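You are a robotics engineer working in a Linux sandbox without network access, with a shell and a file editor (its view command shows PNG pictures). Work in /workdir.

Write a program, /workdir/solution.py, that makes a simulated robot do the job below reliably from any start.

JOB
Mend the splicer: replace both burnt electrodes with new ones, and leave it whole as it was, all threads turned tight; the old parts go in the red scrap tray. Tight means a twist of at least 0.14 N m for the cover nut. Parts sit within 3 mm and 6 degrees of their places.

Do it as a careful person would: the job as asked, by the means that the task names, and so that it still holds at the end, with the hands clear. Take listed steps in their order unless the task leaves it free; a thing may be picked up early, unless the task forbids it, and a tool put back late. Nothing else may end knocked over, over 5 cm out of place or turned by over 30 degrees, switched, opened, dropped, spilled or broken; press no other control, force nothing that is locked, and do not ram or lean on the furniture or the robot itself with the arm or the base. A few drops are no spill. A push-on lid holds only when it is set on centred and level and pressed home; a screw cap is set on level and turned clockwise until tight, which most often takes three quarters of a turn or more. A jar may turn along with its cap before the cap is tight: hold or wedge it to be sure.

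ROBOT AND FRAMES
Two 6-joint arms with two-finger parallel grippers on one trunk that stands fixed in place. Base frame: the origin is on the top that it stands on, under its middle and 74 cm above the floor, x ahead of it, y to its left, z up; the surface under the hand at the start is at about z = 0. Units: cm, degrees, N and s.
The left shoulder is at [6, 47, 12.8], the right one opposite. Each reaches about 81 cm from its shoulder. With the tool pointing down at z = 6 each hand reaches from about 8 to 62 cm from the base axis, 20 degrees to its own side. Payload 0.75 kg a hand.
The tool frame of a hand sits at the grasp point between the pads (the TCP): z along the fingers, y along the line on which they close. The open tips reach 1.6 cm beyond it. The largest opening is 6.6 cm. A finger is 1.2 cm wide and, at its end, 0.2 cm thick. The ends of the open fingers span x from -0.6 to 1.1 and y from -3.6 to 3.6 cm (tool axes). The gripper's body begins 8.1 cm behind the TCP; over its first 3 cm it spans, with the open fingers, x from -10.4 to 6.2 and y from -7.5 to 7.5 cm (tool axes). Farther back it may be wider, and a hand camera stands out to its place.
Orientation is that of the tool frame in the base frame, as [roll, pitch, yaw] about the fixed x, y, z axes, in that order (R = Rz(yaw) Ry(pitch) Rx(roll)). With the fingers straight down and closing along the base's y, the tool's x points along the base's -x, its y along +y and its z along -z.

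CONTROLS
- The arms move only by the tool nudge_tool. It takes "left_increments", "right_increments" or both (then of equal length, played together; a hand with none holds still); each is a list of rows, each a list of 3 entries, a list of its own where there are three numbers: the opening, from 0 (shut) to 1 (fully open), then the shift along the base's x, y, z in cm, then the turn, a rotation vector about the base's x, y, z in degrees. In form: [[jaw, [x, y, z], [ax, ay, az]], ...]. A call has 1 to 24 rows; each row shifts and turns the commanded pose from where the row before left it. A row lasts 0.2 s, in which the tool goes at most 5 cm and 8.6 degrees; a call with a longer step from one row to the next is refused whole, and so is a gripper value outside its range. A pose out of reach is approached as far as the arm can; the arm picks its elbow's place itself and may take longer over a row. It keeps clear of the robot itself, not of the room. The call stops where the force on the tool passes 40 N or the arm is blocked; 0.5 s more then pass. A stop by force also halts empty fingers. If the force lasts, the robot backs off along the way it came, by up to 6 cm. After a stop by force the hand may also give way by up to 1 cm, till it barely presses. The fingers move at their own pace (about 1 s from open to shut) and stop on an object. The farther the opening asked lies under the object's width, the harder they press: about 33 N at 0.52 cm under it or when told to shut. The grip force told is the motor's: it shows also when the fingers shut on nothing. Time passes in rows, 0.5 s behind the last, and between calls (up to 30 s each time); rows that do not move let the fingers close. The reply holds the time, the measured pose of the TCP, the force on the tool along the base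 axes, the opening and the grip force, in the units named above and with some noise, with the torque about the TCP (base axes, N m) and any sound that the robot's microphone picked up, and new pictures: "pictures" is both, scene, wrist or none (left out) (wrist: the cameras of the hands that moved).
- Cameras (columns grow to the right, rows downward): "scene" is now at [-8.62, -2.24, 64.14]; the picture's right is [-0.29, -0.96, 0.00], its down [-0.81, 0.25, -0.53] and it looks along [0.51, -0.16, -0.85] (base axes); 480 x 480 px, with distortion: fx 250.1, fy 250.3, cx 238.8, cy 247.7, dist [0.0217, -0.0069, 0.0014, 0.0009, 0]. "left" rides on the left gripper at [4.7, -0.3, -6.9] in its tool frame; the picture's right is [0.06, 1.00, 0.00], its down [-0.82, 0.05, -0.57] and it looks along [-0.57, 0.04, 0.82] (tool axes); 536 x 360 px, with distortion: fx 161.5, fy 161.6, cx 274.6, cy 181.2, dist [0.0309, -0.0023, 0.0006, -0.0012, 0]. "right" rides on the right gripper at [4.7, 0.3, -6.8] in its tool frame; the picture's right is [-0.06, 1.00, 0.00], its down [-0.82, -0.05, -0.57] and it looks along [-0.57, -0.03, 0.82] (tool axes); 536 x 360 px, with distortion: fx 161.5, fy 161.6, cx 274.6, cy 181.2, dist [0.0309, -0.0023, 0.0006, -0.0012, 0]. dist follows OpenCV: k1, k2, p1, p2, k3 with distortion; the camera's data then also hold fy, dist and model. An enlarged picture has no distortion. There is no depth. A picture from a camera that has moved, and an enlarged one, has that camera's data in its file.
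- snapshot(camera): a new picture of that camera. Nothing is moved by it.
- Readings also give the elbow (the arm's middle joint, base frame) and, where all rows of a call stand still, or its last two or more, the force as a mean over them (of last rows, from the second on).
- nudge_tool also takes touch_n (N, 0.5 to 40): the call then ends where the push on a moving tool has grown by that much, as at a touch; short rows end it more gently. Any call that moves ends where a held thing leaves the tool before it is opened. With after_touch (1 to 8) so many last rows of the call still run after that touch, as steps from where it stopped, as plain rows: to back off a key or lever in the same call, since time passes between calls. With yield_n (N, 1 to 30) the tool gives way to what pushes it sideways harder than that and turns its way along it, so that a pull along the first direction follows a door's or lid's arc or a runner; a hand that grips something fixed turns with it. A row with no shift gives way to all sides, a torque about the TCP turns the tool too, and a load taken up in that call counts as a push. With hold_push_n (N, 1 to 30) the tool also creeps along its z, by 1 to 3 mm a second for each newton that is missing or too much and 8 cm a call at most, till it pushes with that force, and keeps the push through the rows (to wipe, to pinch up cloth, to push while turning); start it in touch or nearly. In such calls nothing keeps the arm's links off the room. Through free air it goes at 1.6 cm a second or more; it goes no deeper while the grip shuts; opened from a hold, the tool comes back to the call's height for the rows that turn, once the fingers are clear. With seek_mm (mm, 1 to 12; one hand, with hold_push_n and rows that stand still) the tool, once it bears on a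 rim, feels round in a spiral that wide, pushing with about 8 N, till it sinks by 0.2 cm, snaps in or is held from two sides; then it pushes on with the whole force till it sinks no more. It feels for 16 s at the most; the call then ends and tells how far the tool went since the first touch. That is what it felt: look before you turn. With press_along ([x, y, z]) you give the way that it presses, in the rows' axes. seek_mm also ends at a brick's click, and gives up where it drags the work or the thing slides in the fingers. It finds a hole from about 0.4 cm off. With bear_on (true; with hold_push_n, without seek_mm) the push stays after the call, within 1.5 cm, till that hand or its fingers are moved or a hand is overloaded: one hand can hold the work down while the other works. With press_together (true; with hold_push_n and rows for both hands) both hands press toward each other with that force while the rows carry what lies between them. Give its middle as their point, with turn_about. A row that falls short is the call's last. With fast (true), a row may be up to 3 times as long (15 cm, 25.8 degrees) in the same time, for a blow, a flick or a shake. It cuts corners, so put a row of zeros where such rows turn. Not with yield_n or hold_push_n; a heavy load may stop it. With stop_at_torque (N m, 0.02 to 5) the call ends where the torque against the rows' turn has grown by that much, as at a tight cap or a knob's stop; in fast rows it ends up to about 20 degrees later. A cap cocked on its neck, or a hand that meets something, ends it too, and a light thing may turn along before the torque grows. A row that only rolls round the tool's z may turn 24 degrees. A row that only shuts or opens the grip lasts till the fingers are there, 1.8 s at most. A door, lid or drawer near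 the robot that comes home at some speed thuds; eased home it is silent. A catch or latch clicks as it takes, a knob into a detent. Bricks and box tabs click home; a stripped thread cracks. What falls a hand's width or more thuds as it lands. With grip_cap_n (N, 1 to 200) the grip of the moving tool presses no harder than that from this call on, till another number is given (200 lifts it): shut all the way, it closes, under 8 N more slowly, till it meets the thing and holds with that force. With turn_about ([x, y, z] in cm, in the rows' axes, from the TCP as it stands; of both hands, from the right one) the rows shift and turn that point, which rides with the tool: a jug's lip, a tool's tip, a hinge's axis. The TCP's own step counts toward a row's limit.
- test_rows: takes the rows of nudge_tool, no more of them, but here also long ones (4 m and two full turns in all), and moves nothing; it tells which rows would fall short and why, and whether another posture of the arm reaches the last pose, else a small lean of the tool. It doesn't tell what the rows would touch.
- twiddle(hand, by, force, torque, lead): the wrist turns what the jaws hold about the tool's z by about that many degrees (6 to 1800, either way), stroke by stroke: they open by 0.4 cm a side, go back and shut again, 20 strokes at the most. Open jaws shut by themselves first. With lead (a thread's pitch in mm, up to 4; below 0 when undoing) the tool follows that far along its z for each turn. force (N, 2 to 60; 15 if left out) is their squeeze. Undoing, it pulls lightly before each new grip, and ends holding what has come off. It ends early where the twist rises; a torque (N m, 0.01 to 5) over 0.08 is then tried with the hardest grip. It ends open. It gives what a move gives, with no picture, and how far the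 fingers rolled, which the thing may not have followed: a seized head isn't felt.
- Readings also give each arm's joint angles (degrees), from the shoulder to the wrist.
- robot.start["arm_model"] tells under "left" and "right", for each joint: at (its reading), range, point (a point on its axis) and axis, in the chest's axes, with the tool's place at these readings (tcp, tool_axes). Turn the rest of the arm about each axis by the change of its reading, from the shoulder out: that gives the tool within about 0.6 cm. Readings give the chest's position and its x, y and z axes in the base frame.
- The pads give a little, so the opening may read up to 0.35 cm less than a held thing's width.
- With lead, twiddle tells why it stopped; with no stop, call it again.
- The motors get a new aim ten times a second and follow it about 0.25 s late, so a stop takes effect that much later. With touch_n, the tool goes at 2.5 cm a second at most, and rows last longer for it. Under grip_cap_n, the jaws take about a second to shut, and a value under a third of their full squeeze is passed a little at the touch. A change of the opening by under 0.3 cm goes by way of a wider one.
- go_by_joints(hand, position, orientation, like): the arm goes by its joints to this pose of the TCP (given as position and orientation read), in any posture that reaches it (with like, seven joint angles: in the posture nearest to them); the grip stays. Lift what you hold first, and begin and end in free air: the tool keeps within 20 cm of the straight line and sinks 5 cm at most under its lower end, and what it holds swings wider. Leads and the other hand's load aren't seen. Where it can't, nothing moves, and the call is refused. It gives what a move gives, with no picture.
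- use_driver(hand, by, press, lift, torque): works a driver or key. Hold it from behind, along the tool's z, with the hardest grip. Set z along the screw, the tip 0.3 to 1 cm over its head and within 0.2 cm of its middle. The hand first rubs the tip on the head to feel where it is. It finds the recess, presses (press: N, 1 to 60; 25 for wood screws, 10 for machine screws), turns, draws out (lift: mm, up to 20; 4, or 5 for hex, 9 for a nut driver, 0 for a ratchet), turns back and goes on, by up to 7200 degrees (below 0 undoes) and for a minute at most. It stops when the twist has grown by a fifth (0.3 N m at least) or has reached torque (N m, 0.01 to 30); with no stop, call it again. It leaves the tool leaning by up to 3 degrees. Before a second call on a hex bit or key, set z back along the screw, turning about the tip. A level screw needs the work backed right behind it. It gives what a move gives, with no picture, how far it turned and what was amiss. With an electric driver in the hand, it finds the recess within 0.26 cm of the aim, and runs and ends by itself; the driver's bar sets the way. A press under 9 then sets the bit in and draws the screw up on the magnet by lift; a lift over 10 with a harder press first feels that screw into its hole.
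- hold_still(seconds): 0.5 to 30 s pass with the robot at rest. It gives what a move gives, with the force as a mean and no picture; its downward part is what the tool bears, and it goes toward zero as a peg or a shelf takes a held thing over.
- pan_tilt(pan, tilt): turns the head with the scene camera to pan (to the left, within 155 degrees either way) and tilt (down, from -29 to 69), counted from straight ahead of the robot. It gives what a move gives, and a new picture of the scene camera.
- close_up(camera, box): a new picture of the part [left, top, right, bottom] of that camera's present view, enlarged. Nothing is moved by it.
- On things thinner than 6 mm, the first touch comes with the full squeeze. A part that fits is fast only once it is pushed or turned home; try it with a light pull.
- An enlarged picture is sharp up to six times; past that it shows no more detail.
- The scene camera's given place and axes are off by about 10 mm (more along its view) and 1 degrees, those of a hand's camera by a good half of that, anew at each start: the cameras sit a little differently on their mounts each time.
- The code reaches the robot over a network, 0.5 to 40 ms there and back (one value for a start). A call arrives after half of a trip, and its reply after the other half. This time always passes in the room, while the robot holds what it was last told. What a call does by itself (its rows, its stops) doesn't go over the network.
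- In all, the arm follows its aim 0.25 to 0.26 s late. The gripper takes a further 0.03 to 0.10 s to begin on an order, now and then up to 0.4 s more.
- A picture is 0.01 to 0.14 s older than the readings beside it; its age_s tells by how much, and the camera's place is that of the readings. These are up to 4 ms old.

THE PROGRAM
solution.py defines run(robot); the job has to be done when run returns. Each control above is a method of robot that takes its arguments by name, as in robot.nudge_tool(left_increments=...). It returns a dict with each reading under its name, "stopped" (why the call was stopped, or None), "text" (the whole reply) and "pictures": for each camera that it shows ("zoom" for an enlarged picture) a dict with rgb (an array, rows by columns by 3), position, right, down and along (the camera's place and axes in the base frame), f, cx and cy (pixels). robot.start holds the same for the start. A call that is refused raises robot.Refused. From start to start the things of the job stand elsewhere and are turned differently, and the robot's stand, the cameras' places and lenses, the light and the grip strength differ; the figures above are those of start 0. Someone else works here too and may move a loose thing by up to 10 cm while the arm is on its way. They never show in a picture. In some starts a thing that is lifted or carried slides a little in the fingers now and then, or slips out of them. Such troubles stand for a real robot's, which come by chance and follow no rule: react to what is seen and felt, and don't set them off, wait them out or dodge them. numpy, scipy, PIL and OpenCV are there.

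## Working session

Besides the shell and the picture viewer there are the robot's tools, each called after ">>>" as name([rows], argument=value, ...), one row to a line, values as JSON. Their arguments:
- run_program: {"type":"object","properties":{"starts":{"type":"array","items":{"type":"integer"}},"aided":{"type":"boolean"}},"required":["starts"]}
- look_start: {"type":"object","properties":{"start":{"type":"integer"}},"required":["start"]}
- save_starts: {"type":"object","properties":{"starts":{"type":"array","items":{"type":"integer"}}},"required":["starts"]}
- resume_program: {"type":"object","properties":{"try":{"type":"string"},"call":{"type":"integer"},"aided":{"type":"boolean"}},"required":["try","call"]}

Start 0 reads:
t: 0.0
left_position: [33.6, 10.67, 26.5]
left_orientation: [179.3, -0.6, 179.7]
left_ft_force: [0.1, 0.8, -0.2]
left_torque: [-0.02, -0.04, 0.01]
left_gripper_width: 6.6
left_gripper_force: 0.1
left_joint angles: [52.7, 22.8, 0.0, 51.1, 0.1, 107.1, 52.5]
left_elbow: [16.41, 33.39, 38.08]
right_position: [29.97, -18.73, 26.65]
right_orientation: [-179.5, -0.4, -179.7]
right_ft_force: [0.0, 0.0, -0.4]
right_torque: [-0.02, 0.0, -0.01]
right_gripper_width: 6.6
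right_gripper_force: 0.1
right_joint angles: [49.7, 3.1, 0.0, 78.9, 0.1, 98.7, 49.4]
right_elbow: [10.9, -41.2, 42.4]
chest position: [0.0, 0.01, 12.8]
chest axes: [[1.0, 0.0, 0.0], [0.0, 1.0, 0.0], [0.0, 0.0, 1.0]]
head pan, tilt: [-16.9, 57.8]
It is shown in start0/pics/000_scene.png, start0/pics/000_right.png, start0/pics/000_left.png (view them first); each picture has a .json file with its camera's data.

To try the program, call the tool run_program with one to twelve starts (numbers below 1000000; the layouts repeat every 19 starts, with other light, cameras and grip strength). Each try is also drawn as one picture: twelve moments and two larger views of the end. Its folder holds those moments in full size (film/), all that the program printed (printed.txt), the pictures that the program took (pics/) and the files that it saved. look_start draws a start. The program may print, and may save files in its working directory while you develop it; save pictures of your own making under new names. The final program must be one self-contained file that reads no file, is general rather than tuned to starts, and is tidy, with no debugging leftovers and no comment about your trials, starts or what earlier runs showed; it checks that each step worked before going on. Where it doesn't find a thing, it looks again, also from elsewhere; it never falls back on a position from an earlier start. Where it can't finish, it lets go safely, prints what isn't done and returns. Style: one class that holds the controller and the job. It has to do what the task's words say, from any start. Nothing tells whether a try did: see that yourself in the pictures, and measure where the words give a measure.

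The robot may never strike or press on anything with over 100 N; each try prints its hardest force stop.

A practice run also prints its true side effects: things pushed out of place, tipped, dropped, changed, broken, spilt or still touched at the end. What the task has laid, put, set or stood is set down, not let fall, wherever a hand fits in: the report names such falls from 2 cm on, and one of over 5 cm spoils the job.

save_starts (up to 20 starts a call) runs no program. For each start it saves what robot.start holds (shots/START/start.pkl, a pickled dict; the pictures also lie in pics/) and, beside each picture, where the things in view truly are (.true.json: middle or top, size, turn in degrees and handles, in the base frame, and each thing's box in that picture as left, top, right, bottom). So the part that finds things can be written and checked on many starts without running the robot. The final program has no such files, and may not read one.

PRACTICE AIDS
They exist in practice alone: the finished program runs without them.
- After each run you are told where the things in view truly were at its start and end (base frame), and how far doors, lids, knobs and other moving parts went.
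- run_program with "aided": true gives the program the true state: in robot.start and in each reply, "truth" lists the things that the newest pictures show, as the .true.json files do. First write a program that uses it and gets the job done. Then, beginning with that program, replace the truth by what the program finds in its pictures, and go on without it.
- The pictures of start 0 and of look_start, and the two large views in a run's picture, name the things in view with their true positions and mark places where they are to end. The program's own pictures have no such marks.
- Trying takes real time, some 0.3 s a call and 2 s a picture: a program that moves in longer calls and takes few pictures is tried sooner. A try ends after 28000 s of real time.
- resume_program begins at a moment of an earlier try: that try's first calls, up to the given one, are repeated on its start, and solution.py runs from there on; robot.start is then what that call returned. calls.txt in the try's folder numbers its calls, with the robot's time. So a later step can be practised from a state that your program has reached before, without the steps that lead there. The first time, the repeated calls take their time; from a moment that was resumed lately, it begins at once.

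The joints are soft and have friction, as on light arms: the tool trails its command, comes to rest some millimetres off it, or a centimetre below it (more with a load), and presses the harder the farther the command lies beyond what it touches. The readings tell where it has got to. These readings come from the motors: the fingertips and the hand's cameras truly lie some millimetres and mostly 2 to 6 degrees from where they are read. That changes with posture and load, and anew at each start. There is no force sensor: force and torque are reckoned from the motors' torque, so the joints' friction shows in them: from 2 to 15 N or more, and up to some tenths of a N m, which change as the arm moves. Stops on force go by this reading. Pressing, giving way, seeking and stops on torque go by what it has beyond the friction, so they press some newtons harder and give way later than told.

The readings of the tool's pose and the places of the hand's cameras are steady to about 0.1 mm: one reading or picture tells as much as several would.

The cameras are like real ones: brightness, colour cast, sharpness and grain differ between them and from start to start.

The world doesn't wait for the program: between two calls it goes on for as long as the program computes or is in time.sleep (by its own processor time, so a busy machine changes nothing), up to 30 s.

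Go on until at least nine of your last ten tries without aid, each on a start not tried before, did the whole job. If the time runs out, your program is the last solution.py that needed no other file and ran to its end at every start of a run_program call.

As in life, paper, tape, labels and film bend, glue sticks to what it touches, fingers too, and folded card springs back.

```bash
cd /workdir; ls -laR . | head -50; cat start0/pics/*.json; nproc; free -g; python3 -V
```

```text
.:
total 16
drwxr-xr-x  4 agent agent 4096 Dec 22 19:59 .
drwxr-xr-x 22 root  root  4096 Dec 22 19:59 ..
drwxr-xr-x  2 agent agent 4096 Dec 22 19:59 pics
drwxr-xr-x  3 agent agent 4096 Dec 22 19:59 start0

./pics:
total 8
drwxr-xr-x 2 agent agent 4096 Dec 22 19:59 .
drwxr-xr-x 4 agent agent 4096 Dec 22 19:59 ..

./start0:
total 12
drwxr-xr-x 3 agent agent 4096 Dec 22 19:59 .
drwxr-xr-x 4 agent agent 4096 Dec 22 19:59 ..
drwxr-xr-x 2 agent agent 4096 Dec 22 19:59 pics

./start0/pics:
total 844
drwxr-xr-x 2 agent agent   4096 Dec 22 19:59 .
drwxr-xr-x 3 agent agent   4096 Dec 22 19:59 ..
-rw-r--r-- 1 agent agent    272 Jan  1  1970 000_left.json
-rw-r--r-- 1 agent agent 253896 Jan  1  1970 000_left.png
-rw-r--r-- 1 agent agent    277 Jan  1  1970 000_right.json
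-rw-r--r-- 1 agent agent 270978 Jan  1  1970 000_right.png
-rw-r--r-- 1 agent agent    272 Jan  1  1970 000_scene.json
-rw-r--r-- 1 agent agent 312281 Jan  1  1970 000_scene.png
{"position": [28.95, 10.31, 33.32], "right": [-0.0548, 0.9984, 0.013], "down": [0.8227, 0.0378, 0.5671], "along": [0.5657, 0.0418, -0.8236], "f": 161.5, "cx": 274.6, "cy": 181.2, "fy": 161.6, "dist": [0.0309, -0.0023, 0.0006, -0.0012, 0], "model": "radial", "age_s": 0.02}{"position": [25.23, -18.43, 33.53], "right": [0.0555, 0.9984, -0.0088], "down": [0.8207, -0.0406, 0.5698], "along": [0.5686, -0.0389, -0.8217], "f": 161.5, "cx": 274.6, "cy": 181.2, "fy": 161.6, "dist": [0.0309, -0.0023, 0.0006, -0.0012, 0], "model": "radial", "age_s": 0.027}{"position": [-8.62, -2.24, 64.14], "right": [-0.2912, -0.9567, 0.0], "down": [-0.8094, 0.2463, -0.5331], "along": [0.51, -0.1552, -0.8461], "f": 250.1, "cx": 238.8, "cy": 247.7, "fy": 250.3, "dist": [0.0217, -0.0069, 0.0014, 0.0009, 0], "model": "radial", "age_s": 0.037}2
               total        used        free      shared  buff/cache   available
Mem:               3           0           3           0           0           3
Swap:              0           0           0
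Python 3.13.15
```

View /workdir/start0/pics/000_scene.png

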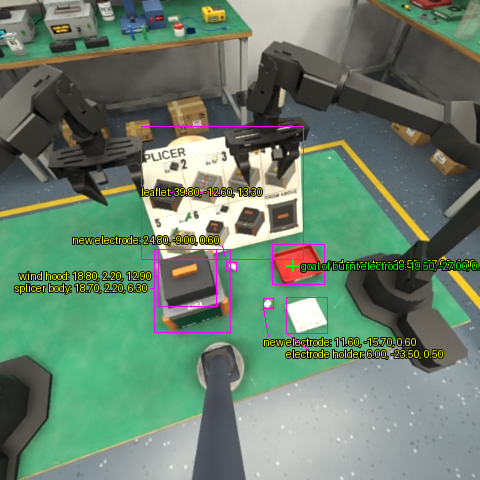

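View /workdir/start0/pics/000_right.png

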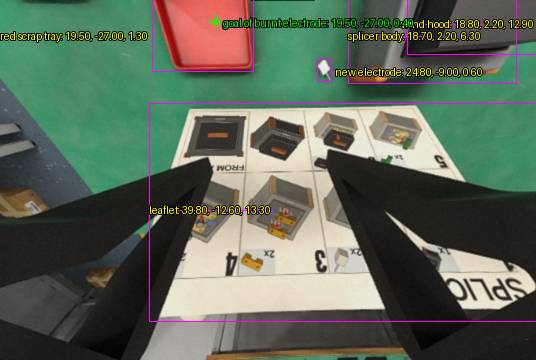

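View /workdir/start0/pics/000_left.png

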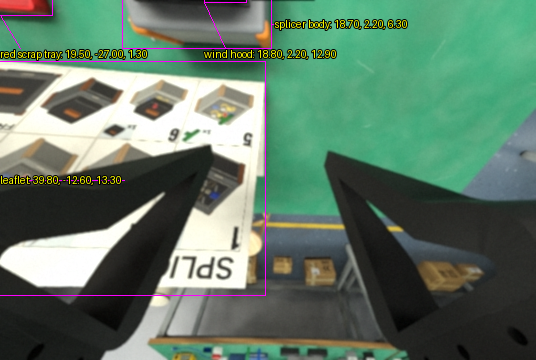

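```bash
cd /workdir; cat > solution.py <<'E'
import numpy as np, pickle
from PIL import Image
def run(robot):
    s=robot.start
    for k,v in s.items():
        if k!='pictures': print(k, ':', v)
    def cu(n,cam,box):
        r=robot.close_up(camera=cam,box=box)
        print(n,{k:(v if k!='rgb' else v.shape) for k,v in r['pictures']['zoom'].items()})
        Image.fromarray(r['pictures']['zoom']['rgb']).save(n+'.png')
    cu('leaf','scene',[135,110,315,270])
    cu('spl','scene',[145,240,245,340])
    cu('oth','scene',[245,235,345,335])
E
```

```text
(no output)
```

>>> run_program(starts=[0], aided=true)

```text
start 0: the program ran to its end; ended at 0 s after 3 calls; force stops 0; side effects: none; picture: runs/001_start0/film.png
truly, at the start (base frame, cm): splicer body middle [18.7, 2.2, 6.3], turned -89.0 degrees; new electrode middle [11.6, -15.7, 0.6], turned -150.0 degrees; new electrode middle [24.8, -9.0, 0.6], turned -50.0 degrees; wind hood middle [18.8, 2.2, 12.9], turned -89.0 degrees; red scrap tray top [19.5, -27.0, 0.4], turned -90.0 degrees; leaflet middle [39.8, -12.6, 13.3], turned -91.0 degrees; red scrap tray middle [19.5, -27.0, 1.3], turned -90.0 degrees; electrode holder middle [6.0, -23.5, 0.5], turned -90.0 degrees
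truly, at the end (base frame, cm): splicer body middle [18.7, 2.2, 6.3], turned -89.0 degrees; new electrode middle [11.6, -15.7, 0.6], turned -150.0 degrees; new electrode middle [24.8, -9.0, 0.6], turned -50.0 degrees; wind hood middle [18.8, 2.2, 12.9], turned -89.0 degrees; red scrap tray top [19.5, -27.0, 0.4], turned -90.0 degrees; leaflet middle [39.8, -12.6, 13.3], turned -91.0 degrees; red scrap tray middle [19.5, -27.0, 1.3], turned -90.0 degrees; electrode holder middle [6.0, -23.5, 0.5], turned -90.0 degrees
 'tilt': 0, 'foot_top_z': [0.0, 26.5]}, {'name': 'red scrap tray', 'centre': [19.5, -27.0, 1.3], 'size': [12.0, 9.0, 2.5], 'yaw': -90.0, 'tilt': 0, 'foot_top_z': [0.0, 2.5]}, {'name': 'electrode holder', 'centre': [6.0, -23.5, 0.5], 'size': [8.0, 7.2, 1.0], 'yaw': -90.0, 'tilt': 0, 'foot_top_z': [0.0, 1.0]}]
arm_model : {'left': {'at': [52.74, 22.85, 0.0, 51.06, 0.08, 107.1, 52.45], 'range': [[-175.0, 175.0], [-104.0, 70.0], [0.0, 0.0], [2.0, 178.0], [-175.0, 175.0], [-105.0, 126.0], [-175.0, 175.0]], 'point': [[6.0, 47.0, -4.8], [6.0, 47.0, 0.0], [6.0, 47.0, 0.0], [16.38, 33.36, 25.34], [28.01, 18.07, 30.88], [33.83, 10.42, 33.66], [33.7, 10.56, 23.18]], 'axis': [[0.0, 0.0, -1.0], [0.7959, 0.6055, 0.0], [0.0, 0.0, 0.0], [0.7959, 0.6055, 0.0], [-0.5817, 0.7647, -0.2773], [0.7961, 0.6052, -0.0014], [0.0117, -0.0131, 0.9998]], 'slides': [False, False, False, False, False, False, False], 'tcp': [33.6, 10.68, 13.68], 'tool_axes': [[-0.9999, 0.0046, 0.0109], [0.0047, 0.9999, 0.0131], [-0.0109, 0.0131, -0.9999]]}, 'right': {'at': [49.71, 3.1, 0.0, 78.86, 0.06, 98.69, 49.42], 'range': [[-175.0, 175.0], [-104.0, 70.0], [0.0, 0.0], [2.0, 178.0], [-175.0, 175.0], [-105.0, 126.0], [-175.0, 175.0]], 'point': [[6.0, -47.0, -4.8], [6.0, -47.0, 0.0], [6.0, -47.0, 0.0],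 [10.89, -41.23, 29.64], [23.7, -26.12, 32.44], [30.1, -18.57, 33.83], [30.02, -18.65, 23.36]], 'axis': [[0.0, 0.0, 1.0], [-0.7628, 0.6466, 0.0], [0.0, 0.0, 0.0], [-0.7628, 0.6466, 0.0], [0.6403, 0.7553, 0.1399], [-0.7629, 0.6465, 0.001], [-0.0081, -0.008, -0.9999]], 'slides': [False, False, False, False, False, False, False], 'tcp': [29.95, -18.73, 13.86], 'tool_axes': [[-1.0, -0.0045, 0.0073], [-0.0045, 1.0, -0.0079], [-0.0073, -0.008, -0.9999]]}}
leaf {'position': array([-8.62, -2.24, 64.14]), 'right': array([-0.2912, -0.9567,  0.    ]), 'down': array([-0.8094,  0.2463, -0.5331]), 'along': array([ 0.51  , -0.1552, -0.8461]), 'f': 668.9, 'cx': 276.9, 'cy': 393.4, 'age_s': 0.044, 'rgb': (480, 480, 3)}
spl {'position': array([-8.62, -2.24, 64.14]), 'right': array([-0.2912, -0.9567,  0.    ]), 'down': array([-0.8094,  0.2463, -0.5331]), 'along': array([ 0.51  , -0.1552, -0.8461]), 'f': 1201.9, 'cx': 450.1, 'cy': 38.0, 'age_s': 0.047, 'rgb': (480, 480, 3)}
oth {'position': array([-8.62, -2.24, 64.14]), 'right': array([-0.2912, -0.9567,  0.    ]), 'down': array([-0.8094,  0.2463, -0.5331]), 'along': array([ 0.51  , -0.1552, -0.8461]), 'f': 1205.9, 'cx': -29.6, 'cy': 61.0, 'age_s': 0.049, 'rgb': (480, 480, 3)}
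```

>>> save_starts(starts=[0,1,2,3,4,5,6,7,8,9,10,11,12,13,14,15,16,17,18])

```text
shots/0: start.pkl, pics/000_scene.true.json, pics/000_right.true.json, pics/000_left.true.json
shots/1: start.pkl, pics/000_scene.true.json, pics/000_right.true.json, pics/000_left.true.json
shots/2: start.pkl, pics/000_scene.true.json, pics/000_right.true.json, pics/000_left.true.json
shots/3: start.pkl, pics/000_scene.true.json, pics/000_right.true.json, pics/000_left.true.json
shots/4: start.pkl, pics/000_scene.true.json, pics/000_right.true.json, pics/000_left.true.json
shots/5: start.pkl, pics/000_scene.true.json, pics/000_right.true.json, pics/000_left.true.json
shots/6: start.pkl, pics/000_scene.true.json, pics/000_right.true.json, pics/000_left.true.json
shots/7: start.pkl, pics/000_scene.true.json, pics/000_right.true.json, pics/000_left.true.json
shots/8: start.pkl, pics/000_scene.true.json, pics/000_right.true.json, pics/000_left.true.json
shots/9: start.pkl, pics/000_scene.true.json, pics/000_right.true.json, pics/000_left.true.json
shots/10: start.pkl, pics/000_scene.true.json, pics/000_right.true.json, pics/000_left.true.json
shots/11: start.pkl, pics/000_scene.true.json, pics/000_right.true.json, pics/000_left.true.json
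shots/12: start.pkl, pics/000_scene.true.json, pics/000_right.true.json, pics/000_left.true.json
shots/13: start.pkl, pics/000_scene.true.json, pics/000_right.true.json, pics/000_left.true.json
shots/14: start.pkl, pics/000_scene.true.json, pics/000_right.true.json, pics/000_left.true.json
shots/15: start.pkl, pics/000_scene.true.json, pics/000_right.true.json, pics/000_left.true.json
shots/16: start.pkl, pics/000_scene.true.json, pics/000_right.true.json, pics/000_left.true.json
shots/17: start.pkl, pics/000_scene.true.json, pics/000_right.true.json, pics/000_left.true.json
shots/18: start.pkl, pics/000_scene.true.json, pics/000_right.true.json, pics/000_left.true.json
```

```bash
cd /workdir; ls -R runs/001_start0 | head -40; cat runs/001_start0/printed.txt | head -c 5000; cat runs/001_start0/calls.txt; cat shots/0/pics/000_scene.true.json
```

```text
runs/001_start0:
calls.txt
film
film.png
leaf.png
oth.png
pics
printed.txt
solution.py
spl.png

runs/001_start0/film:
00_0s.png
01_0s.png
02_0s.png
03_0s.png
04_0s.png
05_0s.png
06_0s.png
07_0s.png
08_0s.png
09_0s.png
10_0s.png
11_0s.png

runs/001_start0/pics:
000_left.json
000_left.png
000_right.json
000_right.png
000_scene.json
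000_scene.png
001_zoom.json
001_zoom.png
002_zoom.json
002_zoom.png
003_zoom.json
003_zoom.png
stopped : None
text : t: 0.0
left_position: [33.6, 10.67, 26.5]
left_orientation: [179.3, -0.6, 179.7]
left_ft_force: [0.1, 0.8, -0.2]
left_torque: [-0.02, -0.04, 0.01]
left_gripper_width: 6.6
left_gripper_force: 0.1
left_joint angles: [52.7, 22.8, 0.0, 51.1, 0.1, 107.1, 52.5]
left_elbow: [16.41, 33.39, 38.08]
right_position: [29.97, -18.73, 26.65]
right_orientation: [-179.5, -0.4, -179.7]
right_ft_force: [0.0, 0.0, -0.4]
right_torque: [-0.02, 0.0, -0.01]
right_gripper_width: 6.6
right_gripper_force: 0.1
right_joint angles: [49.7, 3.1, 0.0, 78.9, 0.1, 98.7, 49.4]
right_elbow: [10.9, -41.2, 42.4]
chest position: [0.0, 0.01, 12.8]
chest axes: [[1.0, 0.0, 0.0], [0.0, 1.0, 0.0], [0.0, 0.0, 1.0]]
head pan, tilt: [-16.9, 57.8]
t : 0.0
left_position : [33.6, 10.67, 26.5]
left_orientation : [179.3, -0.6, 179.7]
left_ft_force : [0.1, 0.8, -0.2]
left_torque : [-0.02, -0.04, 0.01]
left_gripper_width : 6.6
left_gripper_force : 0.1
left_joint angles : [52.7, 22.8, 0.0, 51.1, 0.1, 107.1, 52.5]
left_elbow : [16.41, 33.39, 38.08]
right_position : [29.97, -18.73, 26.65]
right_orientation : [-179.5, -0.4, -179.7]
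right_ft_force : [0.0, 0.0, -0.4]
right_torque : [-0.02, 0.0, -0.01]
right_gripper_width : 6.6
right_gripper_force : 0.1
right_joint angles : [49.7, 3.1, 0.0, 78.9, 0.1, 98.7, 49.4]
right_elbow : [10.9, -41.2, 42.4]
chest position : [0.0, 0.01, 12.8]
chest axes : [[1.0, 0.0, 0.0], [0.0, 1.0, 0.0], [0.0, 0.0, 1.0]]
head pan, tilt : [-16.9, 57.8]
truth : [{'name': 'splicer body', 'centre': [18.7, 2.2, 6.3], 'size': [14.8, 15.0, 12.6], 'yaw': -89.0, 'tilt': 0, 'foot_top_z': [0.0, 12.6]}, {'name': 'new electrode', 'centre': [11.6, -15.7, 0.6], 'size': [1.2, 3.2, 1.2], 'yaw': -150.0, 'tilt': 0, 'foot_top_z': [0.0, 1.2]}, {'name': 'new electrode', 'centre': [24.8, -9.0, 0.6], 'size': [1.2, 3.2, 1.2], 'yaw': -50.0, 'tilt': 0, 'foot_top_z': [0.0, 1.2]}, {'name': 'wind hood', 'centre': [18.8, 2.2, 12.9], 'size': [10.4, 9.6, 5.7], 'yaw': -89.0, 'tilt': 0, 'foot_top_z': [10.0, 15.7]}, {'name': 'red scrap tray', 'top': [19.5, -27.0, 0.4], 'size': [11.4, 8.4], 'yaw': -90.0}, {'name': 'leaflet', 'centre': [39.8, -12.6, 13.3], 'size': [42.0, 19.3, 26.5], 'yaw': -91.0, 'tilt': 0, 'foot_top_z': [0.0, 26.5]}, {'name': 'red scrap tray', 'centre': [19.5, -27.0, 1.3], 'size': [12.0, 9.0, 2.5], 'yaw': -90.0, 'tilt': 0, 'foot_top_z': [0.0, 2.5]}, {'name': 'electrode holder', 'centre': [6.0, -23.5, 0.5], 'size': [8.0, 7.2, 1.0], 'yaw': -90.0, 'tilt': 0, 'foot_top_z': [0.0, 1.0]}]
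arm_model : {'left': {'at': [52.74, 22.85, 0.0, 51.06, 0.08, 107.1, 52.45], 'range': [[-175.0, 175.0], [-104.0, 70.0], [0.0, 0.0], [2.0, 178.0], [-175.0, 175.0], [-105.0, 126.0], [-175.0, 175.0]], 'point': [[6.0, 47.0, -4.8], [6.0, 47.0, 0.0], [6.0, 47.0, 0.0], [16.38, 33.36, 25.34], [28.01, 18.07, 30.88], [33.83, 10.42, 33.66], [33.7, 10.56, 23.18]], 'axis': [[0.0, 0.0, -1.0], [0.7959, 0.6055, 0.0], [0.0, 0.0, 0.0], [0.7959, 0.6055, 0.0], [-0.5817, 0.7647, -0.2773], [0.7961, 0.6052, -0.0014], [0.0117, -0.0131, 0.9998]], 'slides': [False, False, False, False, False, False, False], 'tcp': [33.6, 10.68, 13.68], 'tool_axes': [[-0.9999, 0.0046, 0.0109], [0.0047, 0.9999, 0.0131], [-0.0109, 0.0131, -0.9999]]}, 'right': {'at': [49.71, 3.1, 0.0, 78.86, 0.06, 98.69, 49.42], 'range': [[-175.0, 175.0], [-104.0, 70.0], [0.0, 0.0], [2.0, 178.0], [-175.0, 175.0], [-105.0, 126.0], [-175.0, 175.0]], 'point': [[6.0, -47.0, -4.8], [6.0, -47.0, 0.0], [6.0, -47.0, 0.0], [10.89, -41.23, 29.64], [23.7, -26.12, 32.44], [30.1, -18.57, 33.83], [30.02, -18.65, 23.36]], 'axis': [[0.0, 0.0, 1.0], [-0.7628, 0.6466, 0.0], [0.0, 0.0, 0.0], [-0.7628, 0.6466, 0.0], [0.6403, 0.7553, 0.1399], [-0.7629, 0.6465, 0.001], [-0.0081, -0.008, -0.9999]], 'slides': [False, False, False, False, False, False, False], 'tcp': [29.95, -18.73, 13.86], 'tool_axes': [[-1.0, -0.0045, 0.0073], [-0.0045, 1.0, -0.0079], [-0.0073, -0.008, -0.9999]]}}
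leaf {'position': array([-8.62, -2.24, 64.14]), 'right': array([-0.2912, -0.9567,  0.    ]), 'down': array([-0.8094,  0.2463, -0.5331]), 'along': array([ 0.51  , -0.1552, -0.8461]), 'f': 668.9, 'cx': 276.9, 'cy': 393.4, 'age_s': 0.044, 'rgb': (480, 480, 3)}
spl {'position': array([-8.62, -2.24, 64.14]), 'right': array([-0.2912, -0.9567,  0.    ]), 'down': array([-0.8094,  0.2463, -0.5331]), 'along': array([ 0.51  , -0.1552, -0.8461]), 'f': 1201.9, 'cx': 450.1, 'cy': 38.0, 'age_s': 0.047, 'rgb': (480, 480, 3)}
oth {'position': array([-8.62, -2.24, 64.14]), 'right': array([-0.2912, -0.9567,  0.    ]), 'down': array([-0.8094,  0.2463, -0.5331]), 'along': array([ 0.51  , -0.1552, -0.8461]), 'f': 1205.9, 'cx': -29.6, 'cy': 61.0, 'age_s': 0.049, 'rgb': (480, 480, 3)}
1 0.0 s close_up
2 0.2 s close_up
3 0.4 s close_up
{"time_s": 0.0, "things": [{"name": "splicer body", "centre": [18.7, 2.2, 6.3], "size": [14.8, 15.0, 12.6], "yaw": -89.0, "tilt": 0, "foot_top_z": [0.0, 12.6], "box": [154, 249, 230, 332]}, {"name": "new electrode", "centre": [11.6, -15.7, 0.6], "size": [1.2, 3.2, 1.2], "yaw": -150.0, "tilt": 0, "foot_top_z": [0.0, 1.2], "box": [263, 298, 273, 308]}, {"name": "new electrode", "centre": [24.8, -9.0, 0.6], "size": [1.2, 3.2, 1.2], "yaw": -50.0, "tilt": 0, "foot_top_z": [0.0, 1.2], "box": [226, 262, 236, 271]}, {"name": "wind hood", "centre": [18.8, 2.2, 12.9], "size": [10.4, 9.6, 5.7], "yaw": -89.0, "tilt": 0, "foot_top_z": [10.0, 15.7], "box": [158, 249, 216, 306]}, {"name": "red scrap tray", "top": [19.5, -27.0, 0.4], "size": [11.4, 8.4], "yaw": -90.0}, {"name": "leaflet", "centre": [39.8, -12.6, 13.3], "size": [42.0, 19.3, 26.5], "yaw": -91.0, "tilt": 0, "foot_top_z": [0.0, 26.5], "box": [141, 126, 303, 259]}, {"name": "red scrap tray", "centre": [19.5, -27.0, 1.3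], "size": [12.0, 9.0, 2.5], "yaw": -90.0, "tilt": 0, "foot_top_z": [0.0, 2.5], "box": [272, 244, 324, 284]}, {"name": "electrode holder", "centre": [6.0, -23.5, 0.5], "size": [8.0, 7.2, 1.0], "yaw": -90.0, "tilt": 0, "foot_top_z": [0.0, 1.0], "box": [286, 297, 327, 333]}]}
```

View /workdir/runs/001_start0/film.png

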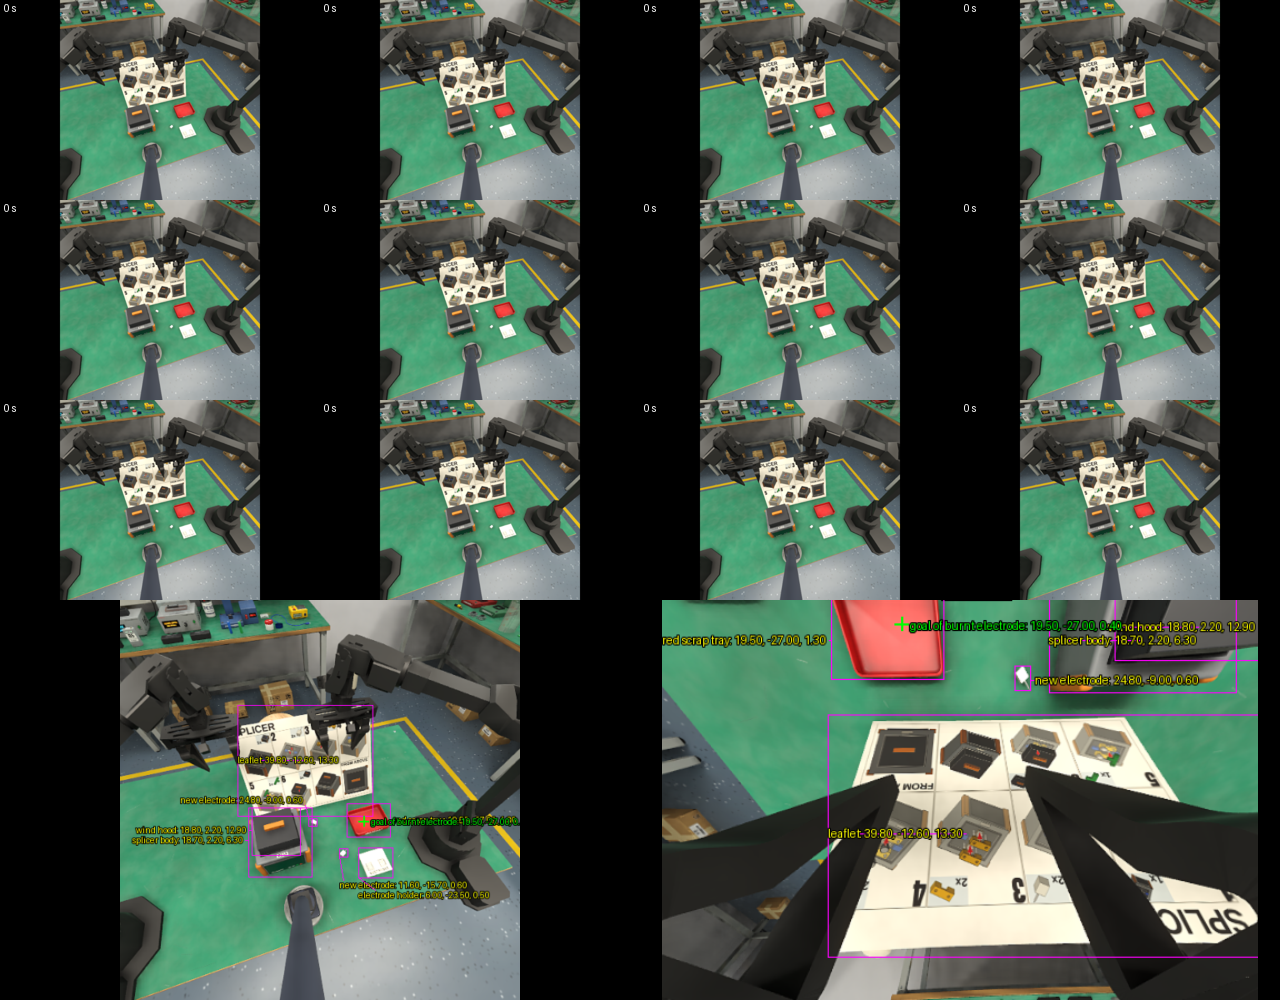

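```bash
cd /workdir; cat > solution.py <<'E'
import numpy as np, pickle
from PIL import Image
def run(robot):
    def cu(n,cam,box):
        r=robot.close_up(camera=cam,box=box)
        Image.fromarray(r['pictures']['zoom']['rgb']).save(n+'.png')
    r=robot.nudge_tool(left_increments=[[1,[0,3,1],[0,0,0]]]*7,right_increments=[[1,[-0.5,-3,1],[0,0,0]]]*7)
    print(r['text'])
    r=robot.pan_tilt(pan=-15,tilt=45)
    Image.fromarray(r['pictures']['scene']['rgb']).save('scene.png')
    p=r['pictures']['scene']
    def proj(P):
        d=np.array(P)-p['position']; z=d@p['along']
        return p['cx']+p['f']*(d@p['right'])/z, p['cy']+p['f']*(d@p['down'])/z
    u,v=proj([39.8,-12.6,13.3])
    cu('leaf','scene',[u-95,v-95,u+95,v+95])
    for i,(a,b) in enumerate([(-45,-28),(0,-28),(45,-28),(-45,25),(0,25),(45,25)]):
        cu('leaf%d'%i,'scene',[u+a-40,v+b-40,u+a+40,v+b+40])
    for n,P in dict(spl=[18.7,2.2,10],hold=[6,-23.5,0.5],e1=[11.6,-15.7,.6]).items():
        u,v=proj(P); cu(n,'scene',[u-40,v-40,u+40,v+40])
E
python3 - <<'E'
import json,glob
for s in range(19):
    t=json.load(open(f'/workdir/shots/{s}/pics/000_scene.true.json'))['things']
    print(s,' | '.join(f"{x['name'][:12]} {x.get('centre')} {x['yaw']}" for x in t if 'centre' in x))
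    print('    sizes',[x['size'] for x in t if x['name'] in('splicer body','wind hood','electrode holder','leaflet')])
E
```

```text
0 splicer body [18.7, 2.2, 6.3] -89.0 | new electrod [11.6, -15.7, 0.6] -150.0 | new electrod [24.8, -9.0, 0.6] -50.0 | wind hood [18.8, 2.2, 12.9] -89.0 | leaflet [39.8, -12.6, 13.3] -91.0 | red scrap tr [19.5, -27.0, 1.3] -90.0 | electrode ho [6.0, -23.5, 0.5] -90.0
    sizes [[14.8, 15.0, 12.6], [10.4, 9.6, 5.7], [42.0, 19.3, 26.5], [8.0, 7.2, 1.0]]
1 splicer body [19.3, -7.7, 6.3] -99.0 | new electrod [8.0, -19.5, 0.6] -98.0 | new electrod [2.2, -11.0, 0.6] 139.0 | wind hood [19.4, -7.7, 12.9] -99.0 | red scrap tr [18.5, -27.0, 1.3] -76.0 | electrode ho [6.0, -28.5, 0.5] -90.0 | leaflet [43.8, -5.0, 13.3] -94.0
    sizes [[14.8, 15.0, 12.6], [10.4, 9.6, 5.7], [8.0, 7.2, 1.0], [42.0, 19.3, 26.5]]
2 splicer body [15.5, -3.4, 6.3] -88.0 | new electrod [8.1, -21.6, 1.2] 24.0 | new electrod [6.9, -35.0, 0.6] 37.0 | wind hood [15.6, -3.4, 12.9] -88.0 | leaflet [44.7, -5.6, 13.3] -84.0 | red scrap tr [19.5, -27.0, 1.3] -90.0 | electrode ho [5.5, -23.2, 0.5] -57.0
    sizes [[14.8, 15.0, 12.6], [10.4, 9.6, 5.7], [42.0, 19.3, 26.5], [8.0, 7.2, 1.0]]
3 splicer body [15.3, -5.4, 6.3] 83.0 | new electrod [27.2, 27.4, 0.6] 71.0 | new electrod [6.9, 8.1, 1.2] 104.0 | wind hood [15.2, -5.4, 12.9] 83.0 | electrode ho [10.8, 8.8, 0.5] 87.0 | red scrap tr [5.5, 22.0, 1.3] 90.0
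    sizes [[14.8, 15.0, 12.6], [10.4, 9.6, 5.7], [8.0, 7.2, 1.0]]
4 splicer body [16.2, 5.2, 6.3] -75.0 | new electrod [-2.0, -34.3, 0.6] 149.0 | new electrod [-7.2, -25.6, 0.6] 25.0 | wind hood [16.3, 5.3, 12.9] -75.0 | leaflet [40.3, 0.1, 13.3] -94.0 | red scrap tr [15.5, -18.3, 1.3] 62.0 | electrode ho [1.0, -23.5, 0.5] -90.0
    sizes [[14.8, 15.0, 12.6], [10.4, 9.6, 5.7], [42.0, 19.3, 26.5], [8.0, 7.2, 1.0]]
5 splicer body [17.4, 3.2, 6.3] -34.0 | new electrod [8.6, -35.0, 0.6] 145.0 | new electrod [-1.8, -35.9, 0.6] 145.0 | wind hood [17.5, 3.2, 12.9] -34.0 | leaflet [41.4, -14.1, 13.3] -90.0 | red scrap tr [20.0, -19.0, 1.3] 3.0 | electrode ho [6.0, -23.5, 0.5] -90.0
    sizes [[14.8, 15.0, 12.6], [10.4, 9.6, 5.7], [42.0, 19.3, 26.5], [8.0, 7.2, 1.0]]
6 splicer body [16.7, -5.4, 6.3] -101.0 | new electrod [-2.5, -30.0, 0.6] -141.0 | new electrod [11.6, -21.4, 0.6] -16.0 | wind hood [16.8, -5.4, 12.9] -101.0 | red scrap tr [19.5, -27.0, 1.3] -90.0 | electrode ho [6.0, -23.5, 0.5] -90.0
    sizes [[14.8, 15.0, 12.6], [10.4, 9.6, 5.7], [8.0, 7.2, 1.0]]
7 splicer body [19.3, -8.9, 6.3] -107.0 | new electrod [-0.5, -35.5, 0.6] 75.0 | new electrod [1.4, -23.5, 0.6] 175.0 | wind hood [19.4, -9.0, 12.9] -107.0 | red scrap tr [19.5, -32.0, 1.3] -90.0 | leaflet [47.2, -11.9, 13.3] -94.0 | electrode ho [6.0, -28.5, 0.5] -90.0
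    sizes [[14.8, 15.0, 12.6], [10.4, 9.6, 5.7], [42.0, 19.3, 26.5], [8.0, 7.2, 1.0]]
8 splicer body [16.4, 4.7, 6.3] -81.0 | new electrod [7.5, -10.9, 0.6] 175.0 | new electrod [7.5, -31.8, 0.6] 51.0 | wind hood [16.5, 4.7, 12.9] -81.0 | leaflet [41.8, -15.6, 13.3] -86.0 | red scrap tr [19.5, -27.0, 1.3] -90.0 | electrode ho [6.0, -23.5, 0.5] -90.0
    sizes [[14.8, 15.0, 12.6], [10.4, 9.6, 5.7], [42.0, 19.3, 26.5], [8.0, 7.2, 1.0]]
9 splicer body [17.5, -4.4, 6.3] -58.0 | new electrod [4.2, -31.1, 0.6] -97.0 | new electrod [-1.5, -22.6, 0.6] 115.0 | wind hood [17.5, -4.3, 12.9] -58.0 | leaflet [46.7, -10.6, 13.3] -83.0 | red scrap tr [19.0, -22.1, 1.3] 167.0 | electrode ho [6.0, -23.5, 0.5] -90.0
    sizes [[14.8, 15.0, 12.6], [10.4, 9.6, 5.7], [42.0, 19.3, 26.5], [8.0, 7.2, 1.0]]
10 splicer body [23.4, 8.4, 6.3] 90.0 | new electrod [32.4, 25.3, 0.6] -78.0 | new electrod [6.1, 7.6, 0.6] 162.0 | wind hood [23.3, 8.4, 12.9] 90.0 | electrode ho [24.0, 23.5, 0.5] 90.0 | red scrap tr [10.5, 27.0, 1.3] 90.0
    sizes [[14.8, 15.0, 12.6], [10.4, 9.6, 5.7], [8.0, 7.2, 1.0]]
11 splicer body [14.2, -5.8, 6.3] -97.0 | new electrod [5.7, -26.3, 0.6] 141.0 | new electrod [-3.7, -9.8, 0.6] -63.0 | wind hood [14.3, -5.8, 12.9] -97.0 | red scrap tr [14.5, -22.0, 1.3] -90.0
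    sizes [[14.8, 15.0, 12.6], [10.4, 9.6, 5.7]]
12 splicer body [41.1, -13.4, 6.3] 101.0 | new electrod [40.5, 10.7, 0.6] -1.0 | new electrod [48.2, 9.7, 0.6] 50.0 | wind hood [41.0, -13.5, 12.9] 101.0 | leaflet [17.4, -14.3, 13.3] 86.0 | red scrap tr [35.5, 22.0, 1.3] 90.0 | electrode ho [49.0, 18.5, 0.5] 90.0
    sizes [[14.8, 15.0, 12.6], [10.4, 9.6, 5.7], [42.0, 19.3, 26.5], [8.0, 7.2, 1.0]]
13 splicer body [20.6, 5.6, 6.3] -81.0 | new electrod [8.6, -8.2, 0.6] -4.0 | new electrod [25.9, -25.8, 0.6] -52.0 | wind hood [20.7, 5.6, 12.9] -81.0 | leaflet [48.6, -12.7, 13.3] -87.0 | red scrap tr [18.9, -13.2, 1.3] -160.0 | electrode ho [6.0, -23.5, 0.5] -90.0
    sizes [[14.8, 15.0, 12.6], [10.4, 9.6, 5.7], [42.0, 19.3, 26.5], [8.0, 7.2, 1.0]]
14 splicer body [17.5, -4.0, 6.3] -106.0 | new electrod [11.1, -30.6, 0.6] -115.0 | new electrod [2.6, -14.0, 0.6] 47.0 | wind hood [17.6, -4.0, 12.9] -106.0 | red scrap tr [19.5, -27.0, 1.3] -90.0 | leaflet [44.2, -3.7, 13.3] -108.0 | electrode ho [6.0, -23.5, 0.5] -90.0
    sizes [[14.8, 15.0, 12.6], [10.4, 9.6, 5.7], [42.0, 19.3, 26.5], [8.0, 7.2, 1.0]]
15 splicer body [21.1, -2.4, 6.3] 144.0 | new electrod [30.3, 33.8, 0.6] -155.0 | new electrod [31.6, 24.7, 0.6] -6.0 | wind hood [21.1, -2.4, 12.9] 144.0 | electrode ho [24.0, 23.5, 0.5] 90.0 | red scrap tr [10.5, 27.0, 1.3] 90.0
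    sizes [[14.8, 15.0, 12.6], [10.4, 9.6, 5.7], [8.0, 7.2, 1.0]]
16 splicer body [19.1, -13.3, 6.3] 60.0 | new electrod [2.2, 9.3, 0.6] 27.0 | new electrod [13.5, 3.0, 0.6] 81.0 | wind hood [19.0, -13.3, 12.9] 60.0 | electrode ho [19.0, 18.5, 0.5] 90.0
    sizes [[14.8, 15.0, 12.6], [10.4, 9.6, 5.7], [8.0, 7.2, 1.0]]
17 splicer body [16.8, -2.6, 6.3] 106.0 | new electrod [17.2, 29.9, 0.6] 63.0 | new electrod [12.1, 27.4, 0.6] 163.0 | wind hood [16.7, -2.6, 12.9] 106.0 | electrode ho [19.0, 18.5, 0.5] 90.0 | red scrap tr [6.6, 16.1, 1.3] -115.0
    sizes [[14.8, 15.0, 12.6], [10.4, 9.6, 5.7], [8.0, 7.2, 1.0]]
18 splicer body [15.8, -7.4, 6.3] -65.0 | new electrod [3.3, -33.1, 0.6] 0.0 | new electrod [6.7, 7.3, 0.6] 63.0 | wind hood [15.9, -7.4, 12.9] -65.0 | red scrap tr [19.5, -27.0, 1.3] -90.0 | leaflet [48.6, -8.6, 13.3] -82.0 | electrode ho [6.0, -23.5, 0.5] -90.0
    sizes [[14.8, 15.0, 12.6], [10.4, 9.6, 5.7], [42.0, 19.3, 26.5], [8.0, 7.2, 1.0]]
```

>>> run_program(starts=[0], aided=true)

```text
start 0: the program ran to its end; ended at 5 s after 12 calls; force stops 0; side effects: none; picture: runs/003_start0/film.png
truly, at the start (base frame, cm): splicer body middle [18.7, 2.2, 6.3], turned -89.0 degrees; new electrode middle [11.6, -15.7, 0.6], turned -150.0 degrees; new electrode middle [24.8, -9.0, 0.6], turned -50.0 degrees; wind hood middle [18.8, 2.2, 12.9], turned -89.0 degrees; red scrap tray top [19.5, -27.0, 0.4], turned -90.0 degrees; leaflet middle [39.8, -12.6, 13.3], turned -91.0 degrees; red scrap tray middle [19.5, -27.0, 1.3], turned -90.0 degrees; electrode holder middle [6.0, -23.5, 0.5], turned -90.0 degrees
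truly, at the end (base frame, cm): splicer body middle [18.7, 2.2, 6.3], turned -89.0 degrees; new electrode middle [11.6, -15.7, 0.6], turned -150.0 degrees; new electrode middle [24.8, -9.0, 0.6], turned -50.0 degrees; wind hood middle [18.8, 2.2, 12.9], turned -89.0 degrees; red scrap tray top [19.5, -27.0, 0.4], turned -90.0 degrees; red scrap tray middle [19.5, -27.0, 1.3], turned -90.0 degrees; leaflet middle [39.8, -12.6, 13.3], turned -91.0 degrees; electrode holder middle [6.0, -23.5, 0.5], turned -90.0 degrees
t: 1.9
left_position: [33.92, 31.52, 33.81]
left_orientation: [179.5, -0.7, 179.8]
left_ft_force: [7.7, -4.3, 5.5]
left_torque: [-0.12, -0.19, -0.01]
left_gripper_width: 6.6
left_gripper_force: 0.1
left_joint angles: [29.1, -3.3, 0.0, 72.5, -0.1, 111.8, 28.8]
left_elbow: [9.71, 45.01, 43.12]
right_position: [26.7, -39.7, 33.7]
right_orientation: [-179.9, -0.4, -179.8]
right_ft_force: [4.1, 1.7, 1.8]
right_torque: [0.0, -0.23, -0.05]
right_gripper_width: 6.6
right_gripper_force: 0.1
right_joint angles: [19.4, -22.3, 0.0, 91.1, 0.1, 111.6, 19.2]
right_elbow: [0.5, -48.99, 42.8]
left joints allow a turn about the tool's z of: [200.0, -140.0]
right joints allow a turn about the tool's z of: [150.0, -190.0]
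chest position: [0.0, 0.01, 12.8]
chest axes: [[1.0, 0.0, 0.0], [0.0, 1.0, 0.0], [0.0, 0.0, 1.0]]
head pan, tilt: [-16.9, 57.8]
```

```bash
cd /workdir; cat > mont.py <<'E'
import sys
from PIL import Image
def mont(files,out,cols=3,size=None):
    ims=[Image.open(f).convert('RGB') if isinstance(f,str) else Image.fromarray(f) for f in files]
    if size: ims=[i.resize((size,int(size*i.height/i.width)),Image.LANCZOS) for i in ims]
    w=max(i.width for i in ims);h=max(i.height for i in ims)
    rows=(len(ims)+cols-1)//cols
    M=Image.new('RGB',(w*cols,h*rows))
    for k,i in enumerate(ims): M.paste(i,((k%cols)*w,(k//cols)*h))
    M.save(out)
if __name__=='__main__':
    mont(sys.argv[3:],sys.argv[1],int(sys.argv[2]))
E
cd runs/003_start0; python3 ../../mont.py /tmp/a.png 3 leaf0.png leaf1.png leaf2.png leaf3.png leaf4.png leaf5.png;  python3 ../../mont.py /tmp/b.png 3 scene.png leaf.png spl.png hold.png e1.png
```

```text
(no output)
```

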